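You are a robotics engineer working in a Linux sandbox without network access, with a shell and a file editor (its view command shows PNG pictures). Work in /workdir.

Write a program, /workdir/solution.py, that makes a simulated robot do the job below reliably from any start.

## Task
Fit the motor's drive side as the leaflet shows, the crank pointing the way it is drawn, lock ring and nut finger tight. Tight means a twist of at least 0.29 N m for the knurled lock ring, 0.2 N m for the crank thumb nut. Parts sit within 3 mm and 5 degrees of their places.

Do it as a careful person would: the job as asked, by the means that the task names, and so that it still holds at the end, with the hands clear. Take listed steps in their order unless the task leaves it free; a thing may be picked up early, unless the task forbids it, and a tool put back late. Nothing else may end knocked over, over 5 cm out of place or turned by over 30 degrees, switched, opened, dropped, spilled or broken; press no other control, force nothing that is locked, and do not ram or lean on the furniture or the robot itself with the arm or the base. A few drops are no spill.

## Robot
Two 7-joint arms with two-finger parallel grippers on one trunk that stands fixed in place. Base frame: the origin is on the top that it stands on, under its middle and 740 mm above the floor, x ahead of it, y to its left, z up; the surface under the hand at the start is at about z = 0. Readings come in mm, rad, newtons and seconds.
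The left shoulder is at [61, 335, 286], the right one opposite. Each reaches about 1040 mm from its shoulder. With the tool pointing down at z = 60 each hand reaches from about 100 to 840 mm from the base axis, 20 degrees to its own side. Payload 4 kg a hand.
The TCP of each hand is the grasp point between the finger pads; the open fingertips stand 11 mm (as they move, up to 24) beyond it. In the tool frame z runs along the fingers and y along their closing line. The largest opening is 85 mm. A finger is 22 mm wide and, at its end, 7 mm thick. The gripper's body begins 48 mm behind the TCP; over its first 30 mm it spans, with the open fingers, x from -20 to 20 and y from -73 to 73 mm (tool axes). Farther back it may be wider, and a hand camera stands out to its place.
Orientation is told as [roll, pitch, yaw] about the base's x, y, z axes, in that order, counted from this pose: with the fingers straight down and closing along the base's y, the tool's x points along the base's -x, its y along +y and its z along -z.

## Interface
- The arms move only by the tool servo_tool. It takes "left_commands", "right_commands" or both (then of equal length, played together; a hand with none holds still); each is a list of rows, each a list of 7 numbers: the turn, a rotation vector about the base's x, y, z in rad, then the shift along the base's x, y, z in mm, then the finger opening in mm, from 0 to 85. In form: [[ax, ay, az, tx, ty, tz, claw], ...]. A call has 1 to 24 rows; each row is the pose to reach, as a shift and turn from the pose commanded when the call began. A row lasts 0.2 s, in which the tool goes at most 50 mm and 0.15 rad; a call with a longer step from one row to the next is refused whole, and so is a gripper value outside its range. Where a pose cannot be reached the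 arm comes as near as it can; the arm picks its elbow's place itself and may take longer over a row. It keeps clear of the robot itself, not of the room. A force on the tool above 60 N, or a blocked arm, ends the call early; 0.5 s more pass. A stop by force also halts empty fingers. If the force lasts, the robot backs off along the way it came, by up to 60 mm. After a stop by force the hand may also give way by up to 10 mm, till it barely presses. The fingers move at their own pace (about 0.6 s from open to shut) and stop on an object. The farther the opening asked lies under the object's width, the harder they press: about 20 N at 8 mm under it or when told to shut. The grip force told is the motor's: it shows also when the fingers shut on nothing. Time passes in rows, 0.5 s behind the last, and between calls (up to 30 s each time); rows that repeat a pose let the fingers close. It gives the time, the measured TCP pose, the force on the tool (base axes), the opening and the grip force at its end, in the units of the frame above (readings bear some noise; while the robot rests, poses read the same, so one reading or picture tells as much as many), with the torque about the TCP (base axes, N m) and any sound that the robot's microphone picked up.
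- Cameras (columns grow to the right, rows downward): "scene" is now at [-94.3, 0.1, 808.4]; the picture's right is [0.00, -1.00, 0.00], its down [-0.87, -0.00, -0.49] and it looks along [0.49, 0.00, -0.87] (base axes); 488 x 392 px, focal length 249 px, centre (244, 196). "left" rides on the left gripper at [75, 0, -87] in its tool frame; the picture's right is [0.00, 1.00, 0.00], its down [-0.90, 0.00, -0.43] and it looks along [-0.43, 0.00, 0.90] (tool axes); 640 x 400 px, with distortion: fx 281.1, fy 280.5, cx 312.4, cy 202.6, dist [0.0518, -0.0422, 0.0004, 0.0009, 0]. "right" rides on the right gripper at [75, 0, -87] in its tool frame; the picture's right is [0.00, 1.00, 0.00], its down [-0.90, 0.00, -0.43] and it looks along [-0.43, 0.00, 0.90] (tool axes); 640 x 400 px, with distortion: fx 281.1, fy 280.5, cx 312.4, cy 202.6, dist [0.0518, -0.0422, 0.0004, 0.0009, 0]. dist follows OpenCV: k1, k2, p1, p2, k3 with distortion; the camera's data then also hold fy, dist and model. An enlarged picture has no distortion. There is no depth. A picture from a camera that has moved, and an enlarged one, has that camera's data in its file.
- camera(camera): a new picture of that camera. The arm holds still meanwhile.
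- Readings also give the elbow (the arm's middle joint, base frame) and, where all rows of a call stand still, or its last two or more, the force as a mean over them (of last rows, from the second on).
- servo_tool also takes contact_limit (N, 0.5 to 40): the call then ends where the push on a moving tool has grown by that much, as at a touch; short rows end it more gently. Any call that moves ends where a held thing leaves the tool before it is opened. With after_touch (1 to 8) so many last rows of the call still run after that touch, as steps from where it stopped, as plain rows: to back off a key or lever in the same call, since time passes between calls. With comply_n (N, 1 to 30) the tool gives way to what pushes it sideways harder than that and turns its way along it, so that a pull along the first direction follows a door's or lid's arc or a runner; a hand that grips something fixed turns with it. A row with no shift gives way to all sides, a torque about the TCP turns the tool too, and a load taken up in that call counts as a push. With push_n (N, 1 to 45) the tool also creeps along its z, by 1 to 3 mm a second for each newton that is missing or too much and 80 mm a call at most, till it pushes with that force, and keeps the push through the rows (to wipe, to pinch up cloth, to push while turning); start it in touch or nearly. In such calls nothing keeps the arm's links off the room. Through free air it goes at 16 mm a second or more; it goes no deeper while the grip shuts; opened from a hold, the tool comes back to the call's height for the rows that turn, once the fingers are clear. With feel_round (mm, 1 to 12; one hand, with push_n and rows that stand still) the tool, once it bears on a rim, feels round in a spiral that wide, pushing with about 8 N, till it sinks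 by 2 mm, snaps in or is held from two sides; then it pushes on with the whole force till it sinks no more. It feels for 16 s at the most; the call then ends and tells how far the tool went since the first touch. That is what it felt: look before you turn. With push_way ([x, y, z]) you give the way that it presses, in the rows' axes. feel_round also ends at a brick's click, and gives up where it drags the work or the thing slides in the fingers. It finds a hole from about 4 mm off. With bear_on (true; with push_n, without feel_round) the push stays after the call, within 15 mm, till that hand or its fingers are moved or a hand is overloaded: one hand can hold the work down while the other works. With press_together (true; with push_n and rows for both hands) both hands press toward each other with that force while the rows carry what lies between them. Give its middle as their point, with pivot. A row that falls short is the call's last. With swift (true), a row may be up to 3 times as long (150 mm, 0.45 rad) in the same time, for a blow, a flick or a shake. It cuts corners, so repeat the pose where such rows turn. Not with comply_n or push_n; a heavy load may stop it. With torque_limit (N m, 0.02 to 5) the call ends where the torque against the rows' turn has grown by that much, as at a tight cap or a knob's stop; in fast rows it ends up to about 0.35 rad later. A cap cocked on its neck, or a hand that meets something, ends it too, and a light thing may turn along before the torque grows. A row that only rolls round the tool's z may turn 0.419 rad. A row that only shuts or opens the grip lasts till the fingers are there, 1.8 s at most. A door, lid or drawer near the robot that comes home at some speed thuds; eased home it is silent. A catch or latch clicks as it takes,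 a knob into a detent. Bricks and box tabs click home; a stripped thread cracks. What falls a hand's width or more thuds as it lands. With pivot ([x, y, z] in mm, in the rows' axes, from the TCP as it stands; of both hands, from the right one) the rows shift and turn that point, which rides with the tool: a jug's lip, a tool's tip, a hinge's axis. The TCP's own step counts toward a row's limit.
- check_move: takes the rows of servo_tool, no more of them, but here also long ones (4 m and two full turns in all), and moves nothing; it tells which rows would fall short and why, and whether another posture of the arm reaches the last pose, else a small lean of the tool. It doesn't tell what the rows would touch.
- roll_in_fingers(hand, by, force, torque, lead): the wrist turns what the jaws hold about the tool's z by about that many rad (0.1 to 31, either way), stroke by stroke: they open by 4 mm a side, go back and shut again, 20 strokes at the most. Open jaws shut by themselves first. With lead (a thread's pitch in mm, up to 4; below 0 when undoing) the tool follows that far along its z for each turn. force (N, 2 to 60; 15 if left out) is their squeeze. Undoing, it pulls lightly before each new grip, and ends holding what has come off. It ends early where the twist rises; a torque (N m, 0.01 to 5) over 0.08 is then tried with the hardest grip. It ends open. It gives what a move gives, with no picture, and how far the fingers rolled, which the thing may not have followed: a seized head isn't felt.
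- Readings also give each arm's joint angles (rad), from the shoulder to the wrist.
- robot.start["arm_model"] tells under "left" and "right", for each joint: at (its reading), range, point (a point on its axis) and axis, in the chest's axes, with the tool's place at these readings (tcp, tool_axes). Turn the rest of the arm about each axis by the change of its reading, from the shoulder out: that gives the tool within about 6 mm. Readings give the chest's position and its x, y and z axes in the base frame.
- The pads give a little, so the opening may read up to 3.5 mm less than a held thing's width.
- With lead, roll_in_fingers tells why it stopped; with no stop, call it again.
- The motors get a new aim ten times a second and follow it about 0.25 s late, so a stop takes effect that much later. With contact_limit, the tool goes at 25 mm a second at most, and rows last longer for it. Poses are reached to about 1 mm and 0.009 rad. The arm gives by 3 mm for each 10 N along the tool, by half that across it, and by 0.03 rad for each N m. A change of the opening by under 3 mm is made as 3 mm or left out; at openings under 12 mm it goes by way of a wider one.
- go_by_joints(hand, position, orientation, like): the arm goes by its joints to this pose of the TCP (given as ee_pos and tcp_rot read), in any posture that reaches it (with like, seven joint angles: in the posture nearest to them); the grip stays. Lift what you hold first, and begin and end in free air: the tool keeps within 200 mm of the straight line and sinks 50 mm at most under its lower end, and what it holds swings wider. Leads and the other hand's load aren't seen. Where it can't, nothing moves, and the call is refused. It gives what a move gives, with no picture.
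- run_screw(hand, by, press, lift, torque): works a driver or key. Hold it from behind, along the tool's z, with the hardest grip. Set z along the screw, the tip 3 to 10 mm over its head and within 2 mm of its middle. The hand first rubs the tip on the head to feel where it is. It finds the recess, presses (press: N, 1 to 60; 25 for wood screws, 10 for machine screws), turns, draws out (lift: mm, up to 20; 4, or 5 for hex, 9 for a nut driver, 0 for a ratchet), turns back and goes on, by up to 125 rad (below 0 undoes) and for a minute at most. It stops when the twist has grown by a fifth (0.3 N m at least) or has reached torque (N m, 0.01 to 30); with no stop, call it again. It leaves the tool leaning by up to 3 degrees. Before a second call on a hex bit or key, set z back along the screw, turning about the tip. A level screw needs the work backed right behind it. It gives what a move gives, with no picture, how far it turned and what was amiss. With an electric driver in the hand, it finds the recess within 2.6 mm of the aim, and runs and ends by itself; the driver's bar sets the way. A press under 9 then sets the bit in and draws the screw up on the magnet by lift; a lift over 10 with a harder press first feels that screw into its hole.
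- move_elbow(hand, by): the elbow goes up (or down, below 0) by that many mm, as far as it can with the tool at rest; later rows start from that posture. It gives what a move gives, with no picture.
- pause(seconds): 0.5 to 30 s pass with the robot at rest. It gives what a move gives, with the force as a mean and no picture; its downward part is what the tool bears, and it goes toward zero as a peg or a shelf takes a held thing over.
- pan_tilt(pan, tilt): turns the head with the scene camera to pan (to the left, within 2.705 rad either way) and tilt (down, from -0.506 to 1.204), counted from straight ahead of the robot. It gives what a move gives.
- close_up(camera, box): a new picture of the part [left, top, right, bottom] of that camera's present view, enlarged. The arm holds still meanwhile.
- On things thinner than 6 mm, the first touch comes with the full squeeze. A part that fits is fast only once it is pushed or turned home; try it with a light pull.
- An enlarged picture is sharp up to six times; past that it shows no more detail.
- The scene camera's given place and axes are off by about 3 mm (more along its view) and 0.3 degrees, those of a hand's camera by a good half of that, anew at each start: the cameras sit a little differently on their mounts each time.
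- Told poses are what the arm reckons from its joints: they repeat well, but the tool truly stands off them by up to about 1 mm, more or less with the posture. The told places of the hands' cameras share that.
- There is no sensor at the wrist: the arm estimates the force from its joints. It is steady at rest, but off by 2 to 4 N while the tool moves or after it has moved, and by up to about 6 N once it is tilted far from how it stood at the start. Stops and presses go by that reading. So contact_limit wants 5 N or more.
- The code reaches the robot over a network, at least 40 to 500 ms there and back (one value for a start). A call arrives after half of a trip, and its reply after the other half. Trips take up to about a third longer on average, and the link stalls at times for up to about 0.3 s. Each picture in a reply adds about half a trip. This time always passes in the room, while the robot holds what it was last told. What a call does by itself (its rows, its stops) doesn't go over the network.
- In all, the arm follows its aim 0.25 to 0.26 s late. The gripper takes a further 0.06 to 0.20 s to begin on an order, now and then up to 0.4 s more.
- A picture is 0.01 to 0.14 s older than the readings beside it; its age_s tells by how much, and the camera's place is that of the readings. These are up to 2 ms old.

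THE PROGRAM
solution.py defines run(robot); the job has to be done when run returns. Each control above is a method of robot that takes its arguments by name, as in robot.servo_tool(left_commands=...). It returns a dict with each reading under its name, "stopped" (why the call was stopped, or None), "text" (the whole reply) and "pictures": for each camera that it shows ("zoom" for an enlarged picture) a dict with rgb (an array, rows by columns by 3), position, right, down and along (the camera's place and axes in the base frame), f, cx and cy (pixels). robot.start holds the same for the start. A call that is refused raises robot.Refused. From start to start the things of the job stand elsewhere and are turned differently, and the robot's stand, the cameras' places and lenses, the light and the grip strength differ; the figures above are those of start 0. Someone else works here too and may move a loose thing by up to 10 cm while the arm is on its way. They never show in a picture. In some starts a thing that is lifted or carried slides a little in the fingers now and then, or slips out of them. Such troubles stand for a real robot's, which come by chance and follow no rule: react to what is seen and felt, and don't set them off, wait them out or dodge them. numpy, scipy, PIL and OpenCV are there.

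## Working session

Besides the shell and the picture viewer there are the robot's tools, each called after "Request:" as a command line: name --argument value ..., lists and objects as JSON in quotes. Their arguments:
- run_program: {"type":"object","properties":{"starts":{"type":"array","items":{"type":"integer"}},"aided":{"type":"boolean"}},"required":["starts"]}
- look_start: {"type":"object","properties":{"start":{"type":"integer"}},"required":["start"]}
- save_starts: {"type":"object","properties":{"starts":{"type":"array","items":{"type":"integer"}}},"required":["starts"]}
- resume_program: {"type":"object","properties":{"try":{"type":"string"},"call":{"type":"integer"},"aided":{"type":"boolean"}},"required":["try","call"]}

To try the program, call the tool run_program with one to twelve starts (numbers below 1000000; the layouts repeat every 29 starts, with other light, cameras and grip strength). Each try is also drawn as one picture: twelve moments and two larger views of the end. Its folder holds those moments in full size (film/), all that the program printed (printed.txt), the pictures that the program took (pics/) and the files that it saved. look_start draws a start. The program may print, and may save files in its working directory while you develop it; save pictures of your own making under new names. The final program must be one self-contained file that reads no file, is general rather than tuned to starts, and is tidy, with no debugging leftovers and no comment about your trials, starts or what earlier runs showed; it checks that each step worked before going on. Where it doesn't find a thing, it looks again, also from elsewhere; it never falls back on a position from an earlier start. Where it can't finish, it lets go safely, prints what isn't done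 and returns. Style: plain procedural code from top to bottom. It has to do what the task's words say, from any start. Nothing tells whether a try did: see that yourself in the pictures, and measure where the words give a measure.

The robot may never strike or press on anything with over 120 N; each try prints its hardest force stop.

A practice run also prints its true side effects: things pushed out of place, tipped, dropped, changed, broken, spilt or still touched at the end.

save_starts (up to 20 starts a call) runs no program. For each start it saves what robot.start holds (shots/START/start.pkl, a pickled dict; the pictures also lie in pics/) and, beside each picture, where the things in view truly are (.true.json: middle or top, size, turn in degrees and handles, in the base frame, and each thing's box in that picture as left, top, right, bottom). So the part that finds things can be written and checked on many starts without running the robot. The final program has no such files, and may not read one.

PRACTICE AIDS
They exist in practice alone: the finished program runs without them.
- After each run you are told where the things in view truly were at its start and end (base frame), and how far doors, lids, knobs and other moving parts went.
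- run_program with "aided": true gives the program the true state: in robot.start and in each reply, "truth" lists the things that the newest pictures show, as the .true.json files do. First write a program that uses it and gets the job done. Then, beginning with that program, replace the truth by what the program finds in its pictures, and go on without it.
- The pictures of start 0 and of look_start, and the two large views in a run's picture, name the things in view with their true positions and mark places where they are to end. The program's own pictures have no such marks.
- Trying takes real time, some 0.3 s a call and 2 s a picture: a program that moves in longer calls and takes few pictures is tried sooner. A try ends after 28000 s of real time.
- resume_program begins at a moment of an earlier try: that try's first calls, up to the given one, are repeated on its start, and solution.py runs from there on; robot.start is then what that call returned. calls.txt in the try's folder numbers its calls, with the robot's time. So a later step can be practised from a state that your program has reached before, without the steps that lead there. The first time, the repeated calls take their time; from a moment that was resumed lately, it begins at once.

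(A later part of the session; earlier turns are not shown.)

Request:
run_program --starts '[1160,1161,1162,1166,1167,1168,2903,2909,2913,2918,2924,2926]' --aided false

```text
start 1160: the program ran to its end; ended at 834 s after 325 calls; force stops 0; side effects: none; picture: runs/062_start1160/film.png
truly, at the start (base frame, mm): dust seal middle [134.0, 231.0, 5.0], turned -19.0 degrees; chainring spacer middle [285.0, -140.0, 14.0], turned -90.0 degrees; dished chainring middle [400.0, 279.0, 21.0], turned 87.0 degrees; chain guard middle [361.0, -331.0, 20.0], turned 120.0 degrees; short crank middle [275.0, 151.0, 18.0], turned -90.0 degrees; knurled lock ring middle [127.0, -134.0, 6.0], turned -114.0 degrees; crank thumb nut middle [251.0, -9.0, 16.0], turned -114.0 degrees; cradled motor middle [405.0, -6.0, 113.0], turned -90.0 degrees; motor leaflet middle [625.0, 256.0, 133.0], turned -90.0 degrees; drive kit board middle [375.0, -10.0, 5.0], turned -90.0 degrees
truly, at the end (base frame, mm): chainring spacer middle [405.0, -36.0, 140.0], turned -85.0 degrees; dished chainring middle [405.0, -35.0, 143.0], turned 90.0 degrees; chain guard middle [405.0, -35.0, 154.0], turned 150.0 degrees; short crank middle [405.0, -109.0, 196.0], turned -90.0 degrees; knurled lock ring middle [405.0, -35.0, 171.0], turned -139.0 degrees; crank thumb nut middle [405.0, -35.0, 212.0], turned 178.0 degrees; motor leaflet middle [625.0, 256.0, 133.0], turned -90.0 degrees; cradled motor middle [405.0, -6.0, 113.0], turned -90.0 degrees
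Trying again, as the fingers did not get the spacer
Trying again, as the spacer is not where it was
The drive side is fitted and finger tight.

start 1161: the program ran to its end; ended at 2788 s after 486 calls; force stops 0; side effects: none; picture: runs/062_start1161/film.png
truly, at the start (base frame, mm): dust seal middle [147.0, 234.0, 5.0], turned 171.0 degrees; chainring spacer middle [308.0, -171.0, 14.0], turned 10.0 degrees; dished chainring middle [415.0, 225.0, 21.0], turned -78.0 degrees; chain guard middle [501.0, -284.0, 20.0], turned 1.0 degrees; spindle bush middle [161.0, -335.0, 5.0], turned -2.0 degrees; short crank middle [283.0, 176.0, 18.0], turned -99.0 degrees; knurled lock ring middle [173.0, -131.0, 6.0], turned -63.0 degrees; crank thumb nut middle [234.0, 24.0, 12.0], turned -158.0 degrees; cradled motor middle [405.0, -6.0, 113.0], turned -90.0 degrees; motor leaflet middle [625.0, 260.0, 133.0], turned -90.0 degrees; drive kit board middle [375.0, -10.0, 5.0], turned -90.0 degrees
truly, at the end (base frame, mm): chainring spacer middle [405.0, -35.0, 140.0], turned 21.0 degrees; dished chainring middle [405.0, -35.0, 143.0], turned -92.0 degrees; chain guard middle [405.0, -35.0, 154.0], turned 27.0 degrees; short crank middle [403.0, -109.0, 196.0], turned -91.0 degrees; knurled lock ring middle [404.0, -35.0, 171.0], turned -82.0 degrees; crank thumb nut middle [404.0, -35.0, 212.0], turned 69.0 degrees; motor leaflet middle [625.0, 260.0, 133.0], turned -90.0 degrees; cradled motor middle [405.0, -6.0, 113.0], turned -92.0 degrees
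Trying again, as the seal is not where it was
Trying again, as the nut does not get tight
Trying again, as the nut does not get tight
The drive side is fitted and finger tight.

start 1162: the program ran to its end; ended at 1255 s after 346 calls; force stops 0; side effects: none; picture: runs/062_start1162/film.png
truly, at the start (base frame, mm): dust seal middle [183.0, 223.0, 5.0], turned -58.0 degrees; chainring spacer middle [286.0, -86.0, 14.0], turned 113.0 degrees; dished chainring middle [415.0, 225.0, 21.0], turned -78.0 degrees; chain guard middle [415.0, -245.0, 20.0], turned -107.0 degrees; spindle bush middle [246.0, -292.0, 14.0], turned 15.0 degrees; short crank middle [212.0, 51.0, 9.0], turned -90.0 degrees; knurled lock ring middle [179.0, -220.0, 6.0], turned -82.0 degrees; crank thumb nut middle [204.0, -133.0, 7.0], turned 105.0 degrees; cradled motor middle [405.0, -6.0, 113.0], turned -90.0 degrees; drive kit board middle [375.0, -10.0, 5.0], turned -90.0 degrees; motor leaflet middle [630.0, 259.0, 133.0], turned -90.0 degrees
truly, at the end (base frame, mm): dust seal middle [405.0, -35.0, 131.0], turned -11.0 degrees; chainring spacer middle [405.0, -35.0, 140.0], turned 111.0 degrees; dished chainring middle [405.0, -35.0, 143.0], turned -91.0 degrees; chain guard middle [405.0, -35.0, 154.0], turned -92.0 degrees; spindle bush middle [405.0, -35.0, 182.0], turned -29.0 degrees; short crank middle [404.0, -109.0, 196.0], turned -90.0 degrees; knurled lock ring middle [405.0, -35.0, 171.0], turned -103.0 degrees; crank thumb nut middle [405.0, -35.0, 212.0], turned 41.0 degrees; motor leaflet middle [630.0, 259.0, 133.0], turned -90.0 degrees; cradled motor middle [405.0, -6.0, 113.0], turned -91.0 degrees
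The drive side is fitted and finger tight.

start 1166: the program ran to its end; ended at 1065 s after 363 calls; force stops 0; side effects: none; picture: runs/062_start1166/film.png
truly, at the start (base frame, mm): dust seal middle [247.0, 340.0, 11.0], turned -48.0 degrees; chainring spacer middle [230.0, -126.0, 11.0], turned -177.0 degrees; dished chainring middle [415.0, 225.0, 21.0], turned -78.0 degrees; chain guard middle [492.0, -249.0, 20.0], turned -70.0 degrees; spindle bush middle [279.0, -375.0, 11.0], turned 24.0 degrees; short crank middle [275.0, 151.0, 18.0], turned -90.0 degrees; knurled lock ring middle [300.0, -190.0, 15.0], turned 100.0 degrees; crank thumb nut middle [234.0, 29.0, 12.0], turned -71.0 degrees; cradled motor middle [405.0, -5.0, 113.0], turned -90.0 degrees; drive kit board middle [375.0, -10.0, 5.0], turned -90.0 degrees; motor leaflet middle [627.0, 262.0, 133.0], turned -89.0 degrees
truly, at the end (base frame, mm): dust seal middle [405.0, -35.0, 131.0], turned -100.0 degrees; chainring spacer middle [404.0, -34.0, 140.0], turned 171.0 degrees; dished chainring middle [405.0, -34.0, 143.0], turned -90.0 degrees; chain guard middle [405.0, -34.0, 154.0], turned -30.0 degrees; spindle bush middle [405.0, -35.0, 182.0], turned -64.0 degrees; short crank middle [405.0, -109.0, 196.0], turned -90.0 degrees; knurled lock ring middle [405.0, -35.0, 171.0], turned 88.0 degrees; crank thumb nut middle [405.0, -35.0, 212.0], turned 180.0 degrees; motor leaflet middle [627.0, 262.0, 133.0], turned -89.0 degrees; cradled motor middle [405.0, -5.0, 113.0], turned -90.0 degrees
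Trying again, as the left arm was stopped: stopped in row 2 (left hand): the held thing left the tool; the commanded pose is now the measured one
Trying again, as the seal is not where it was
The drive side is fitted and finger tight.

start 1167: the program ran to its end; ended at 990 s after 323 calls; force stops 0; side effects: none; picture: runs/062_start1167/film.png
truly, at the start (base frame, mm): dust seal middle [296.0, 385.0, 5.0], turned -172.0 degrees; chainring spacer middle [276.0, 50.0, 14.0], turned 134.0 degrees; dished chainring middle [407.0, 240.0, 21.0], turned -3.0 degrees; chain guard middle [429.0, -314.0, 20.0], turned 68.0 degrees; spindle bush middle [158.0, -325.0, 5.0], turned 146.0 degrees; short crank middle [211.0, 176.0, 16.0], turned -170.0 degrees; knurled lock ring middle [202.0, -227.0, 6.0], turned 160.0 degrees; crank thumb nut middle [135.0, -64.0, 7.0], turned 36.0 degrees; motor leaflet middle [623.0, 242.0, 133.0], turned -90.0 degrees; cradled motor middle [405.0, -6.0, 113.0], turned -90.0 degrees; drive kit board middle [375.0, -10.0, 5.0], turned -90.0 degrees
truly, at the end (base frame, mm): dust seal middle [405.0, -35.0, 131.0], turned 142.0 degrees; chainring spacer middle [405.0, -35.0, 140.0], turned 132.0 degrees; dished chainring middle [405.0, -35.0, 143.0], turned -31.0 degrees; chain guard middle [405.0, -35.0, 154.0], turned 29.0 degrees; short crank middle [403.0, -109.0, 196.0], turned -91.0 degrees; knurled lock ring middle [404.0, -35.0, 171.0], turned 146.0 degrees; crank thumb nut middle [404.0, -35.0, 212.0], turned -21.0 degrees; motor leaflet middle [623.0, 242.0, 133.0], turned -90.0 degrees; cradled motor middle [405.0, -6.0, 113.0], turned -90.0 degrees
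The drive side is fitted and finger tight.

start 1168: the program ran to its end; ended at 988 s after 360 calls; force stops 0; side effects: none; picture: runs/062_start1168/film.png
truly, at the start (base frame, mm): dust seal middle [266.0, 359.0, 11.0], turned 97.0 degrees; chainring spacer middle [102.0, -60.0, 5.0], turned -61.0 degrees; dished chainring middle [415.0, 225.0, 21.0], turned -78.0 degrees; chain guard middle [498.0, -284.0, 20.0], turned -178.0 degrees; spindle bush middle [142.0, -290.0, 5.0], turned -17.0 degrees; short crank middle [275.0, 151.0, 18.0], turned -90.0 degrees; knurled lock ring middle [223.0, -60.0, 11.0], turned 120.0 degrees; crank thumb nut middle [221.0, 102.0, 7.0], turned 115.0 degrees; cradled motor middle [405.0, -6.0, 113.0], turned -90.0 degrees; motor leaflet middle [630.0, 246.0, 133.0], turned -91.0 degrees; drive kit board middle [375.0, -10.0, 5.0], turned -90.0 degrees
truly, at the end (base frame, mm): dust seal middle [404.0, -35.0, 131.0], turned -173.0 degrees; dished chainring middle [405.0, -35.0, 143.0], turned -90.0 degrees; chain guard middle [405.0, -35.0, 154.0], turned -150.0 degrees; short crank middle [405.0, -109.0, 196.0], turned -90.0 degrees; knurled lock ring middle [405.0, -35.0, 171.0], turned 115.0 degrees; crank thumb nut middle [405.0, -35.0, 212.0], turned 156.0 degrees; motor leaflet middle [630.0, 246.0, 133.0], turned -91.0 degrees; cradled motor middle [405.0, -5.0, 113.0], turned -90.0 degrees
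Trying again, as the left arm was stopped: stopped in row 2 (left hand): the held thing left the tool; the commanded pose is now the measured one
Trying again, as the right arm was stopped: stopped in row 4 (right hand): the held thing left the tool; the commanded pose is now the measured one
The drive side is fitted and finger tight.

start 2903: the program ran to its end; ended at 916 s after 356 calls; force stops 0; side effects: none; picture: runs/062_start2903/film.png
truly, at the start (base frame, mm): dust seal middle [207.0, 569.0, 5.0], turned -169.0 degrees; chainring spacer middle [286.0, 146.0, 14.0], turned 134.0 degrees; dished chainring middle [415.0, 425.0, 21.0], turned -78.0 degrees; chain guard middle [430.0, -119.0, 20.0], turned 145.0 degrees; spindle bush middle [143.0, -164.0, 5.0], turned 132.0 degrees; short crank middle [275.0, 351.0, 18.0], turned -90.0 degrees; knurled lock ring middle [152.0, 110.0, 6.0], turned 27.0 degrees; crank thumb nut middle [220.0, 326.0, 7.0], turned -13.0 degrees; cradled motor middle [405.0, 195.0, 113.0], turned -90.0 degrees; drive kit board middle [375.0, 190.0, 5.0], turned -90.0 degrees
truly, at the end (base frame, mm): dust seal middle [405.0, 165.0, 131.0], turned -173.0 degrees; chainring spacer middle [404.0, 165.0, 140.0], turned 178.0 degrees; dished chainring middle [405.0, 165.0, 143.0], turned -89.0 degrees; chain guard middle [405.0, 165.0, 154.0], turned -150.0 degrees; short crank middle [404.0, 91.0, 196.0], turned -90.0 degrees; knurled lock ring middle [405.0, 165.0, 171.0], turned -2.0 degrees; crank thumb nut middle [405.0, 165.0, 212.0], turned -128.0 degrees; motor leaflet middle [631.0, 445.0, 133.0], turned -91.0 degrees; cradled motor middle [405.0, 195.0, 113.0], turned -90.0 degrees
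The drive side is fitted and finger tight.

start 2909: the program ran to its end; ended at 1044 s after 386 calls; force stops 0; side effects: none; picture: runs/062_start2909/film.png
truly, at the start (base frame, mm): dust seal middle [177.0, 342.0, 14.0], turned 2.0 degrees; chainring spacer middle [118.0, -22.0, 9.0], turned 113.0 degrees; dished chainring middle [315.0, 325.0, 21.0], turned -78.0 degrees; chain guard middle [343.0, -177.0, 20.0], turned 79.0 degrees; spindle bush middle [185.0, -172.0, 14.0], turned -74.0 degrees; short crank middle [175.0, 127.0, 18.0], turned -94.0 degrees; knurled lock ring middle [188.0, -109.0, 15.0], turned 76.0 degrees; crank thumb nut middle [94.0, -114.0, 7.0], turned -158.0 degrees; motor leaflet middle [528.0, 354.0, 133.0], turned -89.0 degrees; cradled motor middle [305.0, 94.0, 113.0], turned -90.0 degrees; drive kit board middle [275.0, 90.0, 5.0], turned -90.0 degrees
truly, at the end (base frame, mm): dished chainring middle [304.0, 65.0, 143.0], turned -90.0 degrees; chain guard middle [304.0, 65.0, 154.0], turned 90.0 degrees; short crank middle [304.0, -9.0, 196.0], turned -90.0 degrees; knurled lock ring middle [305.0, 65.0, 171.0], turned 58.0 degrees; crank thumb nut middle [305.0, 65.0, 212.0], turned 132.0 degrees; motor leaflet middle [528.0, 354.0, 133.0], turned -89.0 degrees; cradled motor middle [305.0, 95.0, 113.0], turned -90.0 degrees
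Trying again, as the spacer slipped out
Trying again, as the guard is not where it was
The drive side is fitted and finger tight.

start 2913: the program ran to its end; ended at 1096 s after 357 calls; force stops 0; side effects: none; picture: runs/062_start2913/film.png
truly, at the start (base frame, mm): dust seal middle [229.0, 338.0, 10.0], turned 92.0 degrees; chainring spacer middle [251.0, -140.0, 14.0], turned -113.0 degrees; dished chainring middle [431.0, 303.0, 21.0], turned 90.0 degrees; chain guard middle [432.0, -257.0, 20.0], turned -90.0 degrees; spindle bush middle [237.0, -338.0, 12.0], turned -88.0 degrees; short crank middle [226.0, 176.0, 17.0], turned -146.0 degrees; knurled lock ring middle [232.0, -223.0, 12.0], turned -91.0 degrees; crank thumb nut middle [233.0, -47.0, 12.0], turned -135.0 degrees; cradled motor middle [405.0, -6.0, 113.0], turned -90.0 degrees; drive kit board middle [375.0, -10.0, 5.0], turned -90.0 degrees; motor leaflet middle [625.0, 260.0, 133.0], turned -90.0 degrees
truly, at the end (base frame, mm): dust seal middle [404.0, -35.0, 131.0], turned 45.0 degrees; chainring spacer middle [405.0, -35.0, 140.0], turned -113.0 degrees; dished chainring middle [405.0, -35.0, 143.0], turned 89.0 degrees; chain guard middle [405.0, -35.0, 154.0], turned -31.0 degrees; spindle bush middle [405.0, -35.0, 182.0], turned -41.0 degrees; short crank middle [405.0, -109.0, 196.0], turned -90.0 degrees; knurled lock ring middle [405.0, -35.0, 171.0], turned -154.0 degrees; crank thumb nut middle [405.0, -35.0, 212.0], turned -155.0 degrees; motor leaflet middle [625.0, 260.0, 133.0], turned -90.0 degrees; cradled motor middle [405.0, -5.0, 113.0], turned -90.0 degrees
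The drive side is fitted and finger tight.

start 2918: the program ran to its end; ended at 1567 s after 609 calls; force stops 0; side effects: none; picture: runs/062_start2918/film.png
truly, at the start (base frame, mm): dust seal middle [242.0, 191.0, 14.0], turned 63.0 degrees; chainring spacer middle [176.0, -187.0, 5.0], turned 17.0 degrees; dished chainring middle [415.0, 175.0, 21.0], turned -78.0 degrees; chain guard middle [419.0, -369.0, 20.0], turned -82.0 degrees; spindle bush middle [242.0, -371.0, 14.0], turned 167.0 degrees; short crank middle [237.0, 38.0, 18.0], turned 66.0 degrees; knurled lock ring middle [230.0, -285.0, 12.0], turned -120.0 degrees; crank thumb nut middle [280.0, -136.0, 16.0], turned -61.0 degrees; cradled motor middle [405.0, -56.0, 113.0], turned -90.0 degrees; motor leaflet middle [631.0, 204.0, 133.0], turned -91.0 degrees; drive kit board middle [375.0, -60.0, 5.0], turned -90.0 degrees
truly, at the end (base frame, mm): dust seal middle [405.0, -85.0, 131.0], turned 67.0 degrees; chainring spacer middle [405.0, -85.0, 140.0], turned 20.0 degrees; dished chainring middle [405.0, -85.0, 143.0], turned -89.0 degrees; chain guard middle [405.0, -85.0, 154.0], turned -31.0 degrees; spindle bush middle [405.0, -85.0, 182.0], turned -21.0 degrees; short crank middle [405.0, -159.0, 196.0], turned -90.0 degrees; knurled lock ring middle [405.0, -85.0, 171.0], turned -178.0 degrees; crank thumb nut middle [405.0, -85.0, 212.0], turned -125.0 degrees; motor leaflet middle [631.0, 204.0, 133.0], turned -91.0 degrees
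Trying again, as the right arm was stopped: stopped in row 5 (right hand): the held thing left the tool; the commanded pose is now the measured one
Trying again, as the right arm was stopped: stopped in row 12 (right hand): the held thing left the tool; the commanded pose is now the measured one
Trying again, as the right arm was stopped: stopped in row 4 (right hand): the held thing left the tool; the commanded pose is now the measured one
Trying again, as the crank is not where it was
Trying again, as the crank is not where it was
Trying again, as the crank is not where it was
Trying again, as the fingers met something beside the crank
Trying again, as the crank is not where it was
The drive side is fitted and finger tight.

start 2924: the program ran to its end; ended at 1323 s after 364 calls; force stops 0; side effects: none; picture: runs/062_start2924/film.png
truly, at the start (base frame, mm): dust seal middle [226.0, 346.0, 10.0], turned -39.0 degrees; chainring spacer middle [267.0, -100.0, 14.0], turned 12.0 degrees; dished chainring middle [415.0, 225.0, 21.0], turned -78.0 degrees; chain guard middle [449.0, -271.0, 20.0], turned -30.0 degrees; spindle bush middle [226.0, -357.0, 5.0], turned 86.0 degrees; short crank middle [149.0, 188.0, 9.0], turned 108.0 degrees; knurled lock ring middle [284.0, -202.0, 15.0], turned -97.0 degrees; crank thumb nut middle [153.0, -138.0, 7.0], turned -98.0 degrees; motor leaflet middle [625.0, 260.0, 133.0], turned -90.0 degrees; cradled motor middle [405.0, -5.0, 113.0], turned -90.0 degrees; drive kit board middle [375.0, -10.0, 5.0], turned -90.0 degrees
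truly, at the end (base frame, mm): dust seal middle [404.0, -35.0, 131.0], turned 7.0 degrees; chainring spacer middle [405.0, -34.0, 140.0], turned 10.0 degrees; dished chainring middle [405.0, -35.0, 143.0], turned -91.0 degrees; chain guard middle [405.0, -35.0, 154.0], turned 28.0 degrees; short crank middle [405.0, -109.0, 196.0], turned -89.0 degrees; knurled lock ring middle [405.0, -35.0, 171.0], turned -120.0 degrees; crank thumb nut middle [405.0, -35.0, 212.0], turned -162.0 degrees; motor leaflet middle [625.0, 260.0, 133.0], turned -90.0 degrees; cradled motor middle [405.0, -5.0, 113.0], turned -91.0 degrees
The drive side is fitted and finger tight.

start 2926: the program ran to its end; ended at 1319 s after 343 calls; force stops 0; side effects: none; picture: runs/062_start2926/film.png
truly, at the start (base frame, mm): dust seal middle [314.0, 272.0, 9.0], turned 27.0 degrees; chainring spacer middle [97.0, -163.0, 5.0], turned 32.0 degrees; dished chainring middle [415.0, 125.0, 21.0], turned -78.0 degrees; chain guard middle [456.0, -361.0, 20.0], turned -137.0 degrees; spindle bush middle [169.0, -351.0, 5.0], turned -54.0 degrees; short crank middle [263.0, 34.0, 18.0], turned -102.0 degrees; knurled lock ring middle [271.0, -252.0, 15.0], turned -89.0 degrees; crank thumb nut middle [228.0, -164.0, 9.0], turned -59.0 degrees; motor leaflet middle [625.0, 160.0, 133.0], turned -90.0 degrees; cradled motor middle [405.0, -106.0, 113.0], turned -90.0 degrees; drive kit board middle [375.0, -110.0, 5.0], turned -90.0 degrees
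truly, at the end (base frame, mm): dust seal middle [405.0, -135.0, 131.0], turned -24.0 degrees; dished chainring middle [405.0, -135.0, 143.0], turned -151.0 degrees; chain guard middle [405.0, -135.0, 154.0], turned -91.0 degrees; short crank middle [405.0, -209.0, 196.0], turned -90.0 degrees; knurled lock ring middle [405.0, -135.0, 171.0], turned -111.0 degrees; crank thumb nut middle [405.0, -135.0, 212.0], turned -85.0 degrees; motor leaflet middle [625.0, 160.0, 133.0], turned -90.0 degrees
Trying again, as the chainring is not where it was
The drive side is fitted and finger tight.
```

```bash
cd /workdir; cat tw.py; cat sl.py; ls runs/062_start1161; grep -n "roll_in" runs/062_start1161/calls.txt | tail -70 | cut -c1-260
```

```text
import glob,re,sys
for d in sorted(glob.glob('runs/059_*')):
    L=open(d+'/notes.txt').read().split('\n')
    i=max(k for k,l in enumerate(L) if ' shut ' in l)
    out=[re.search(r'force=([\d.]+)',L[i]).group(1)+'N']
    for l in L[i:]:
        if ' roll ' in l:
            m=re.search(r'ask=([\d.]+) rolled=([-\d.]+) stopped=(.*) yaw=(.*)',l)
            out.append('%s/%.0f%s%s'%(m[1][1:3],float(m[2]),'!' if 'rose to' in m[3] else '' if m[3]=='None' else '?',m[4].strip().replace('.0','').replace('None','')))
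        elif 'crank turn' in l: out.append('C%.1f'%(float(re.search(r'yaw ([-\d.]+)',l)[1])+90))
    print(d[9:].replace('start',''),' '.join(out)[:330])
import glob,re,collections
c=collections.defaultdict(list); n=0
for d in sorted(glob.glob('runs/0[345][0-9]_*')):
    try: L=open(d+'/notes.txt').read().split('\n')
    except Exception: continue
    if not any('calibrate' in l for l in L): continue
    n+=1; name=None; pos=None
    for i,l in enumerate(L):
        m=re.search(r'(?:sight|hold) ([a-z ]+) \[(\S+) (\S+) (\S+)\]',l)
        if m: name=m[1]; pos=[float(m[k]) for k in (2,3,4)]
        if 'TROUBLE' in l and ('left the tool' in l or 'slipped' in l) and not (name=='seal' and 'slipped' in l):
            r=re.search(r'row (\d+)',l); nxt=[re.search(r'(sight|on spindle) '+name+r' \[(\S+) (\S+) (\S+)\] tilt\((\S+) (\S+)\)',x) for x in L[i:]]; nxt=[x for x in nxt if x][:1]
            s='?' if not nxt else '%s%.0f/z%.0f/t%.0f'%('S' if nxt[0][1]!='sight' else '',((float(nxt[0][2])-pos[0])**2+(float(nxt[0][3])-pos[1])**2)**.5,float(nxt[0][4]),(float(nxt[0][5])**2+float(nxt[0][6])**2)**.5)
            c[name].append('r%s:%s'%(r[1] if r else '-',s))
print(n,'runs')
for k,v in c.items(): print(k,len(v),' '.join(v))
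calls.txt
film
film.png
pics
printed.txt
solution.py
164:164 313.5 s roll_in_fingers
166:166 383.4 s roll_in_fingers
168:168 423.5 s roll_in_fingers
170:170 450.4 s roll_in_fingers
172:172 490.6 s roll_in_fingers
174:174 516.6 s roll_in_fingers
176:176 555.0 s roll_in_fingers
178:178 582.7 s roll_in_fingers
180:180 620.8 s roll_in_fingers
182:182 635.6 s roll_in_fingers
184:184 649.8 s roll_in_fingers
314:314 878.8 s roll_in_fingers
316:316 940.9 s roll_in_fingers
318:318 1009.4 s roll_in_fingers
320:320 1034.2 s roll_in_fingers
322:322 1070.8 s roll_in_fingers
324:324 1107.7 s roll_in_fingers
326:326 1132.9 s roll_in_fingers
328:328 1169.8 s roll_in_fingers
330:330 1195.9 s roll_in_fingers
332:332 1233.2 s roll_in_fingers
334:334 1263.8 s roll_in_fingers
336:336 1302.5 s roll_in_fingers
338:338 1342.2 s roll_in_fingers
340:340 1383.9 s roll_in_fingers
342:342 1443.3 s roll_in_fingers
344:344 1473.4 s roll_in_fingers
346:346 1513.7 s roll_in_fingers
348:348 1554.4 s roll_in_fingers
363:363 1596.3 s roll_in_fingers
365:365 1632.2 s roll_in_fingers
367:367 1668.1 s roll_in_fingers
369:369 1695.0 s roll_in_fingers
371:371 1732.2 s roll_in_fingers
373:373 1758.2 s roll_in_fingers
375:375 1794.1 s roll_in_fingers
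377:377 1826.0 s roll_in_fingers
379:379 1854.9 s roll_in_fingers
381:381 1906.3 s roll_in_fingers
383:383 1936.2 s roll_in_fingers
385:385 1984.9 s roll_in_fingers
387:387 2034.8 s roll_in_fingers
389:389 2060.0 s roll_in_fingers
391:391 2110.4 s roll_in_fingers
393:393 2140.5 s roll_in_fingers
395:395 2189.7 s roll_in_fingers
397:397 2238.9 s roll_in_fingers
412:412 2282.9 s roll_in_fingers
414:414 2319.2 s roll_in_fingers
416:416 2358.1 s roll_in_fingers
418:418 2384.3 s roll_in_fingers
420:420 2425.2 s roll_in_fingers
422:422 2453.9 s roll_in_fingers
424:424 2491.1 s roll_in_fingers
426:426 2542.5 s roll_in_fingers
428:428 2588.6 s roll_in_fingers
430:430 2640.8 s roll_in_fingers
432:432 2670.3 s roll_in_fingers
434:434 2684.9 s roll_in_fingers
455:455 2722.4 s roll_in_fingers
466:466 2748.3 s roll_in_fingers
477:477 2775.6 s roll_in_fingers
```

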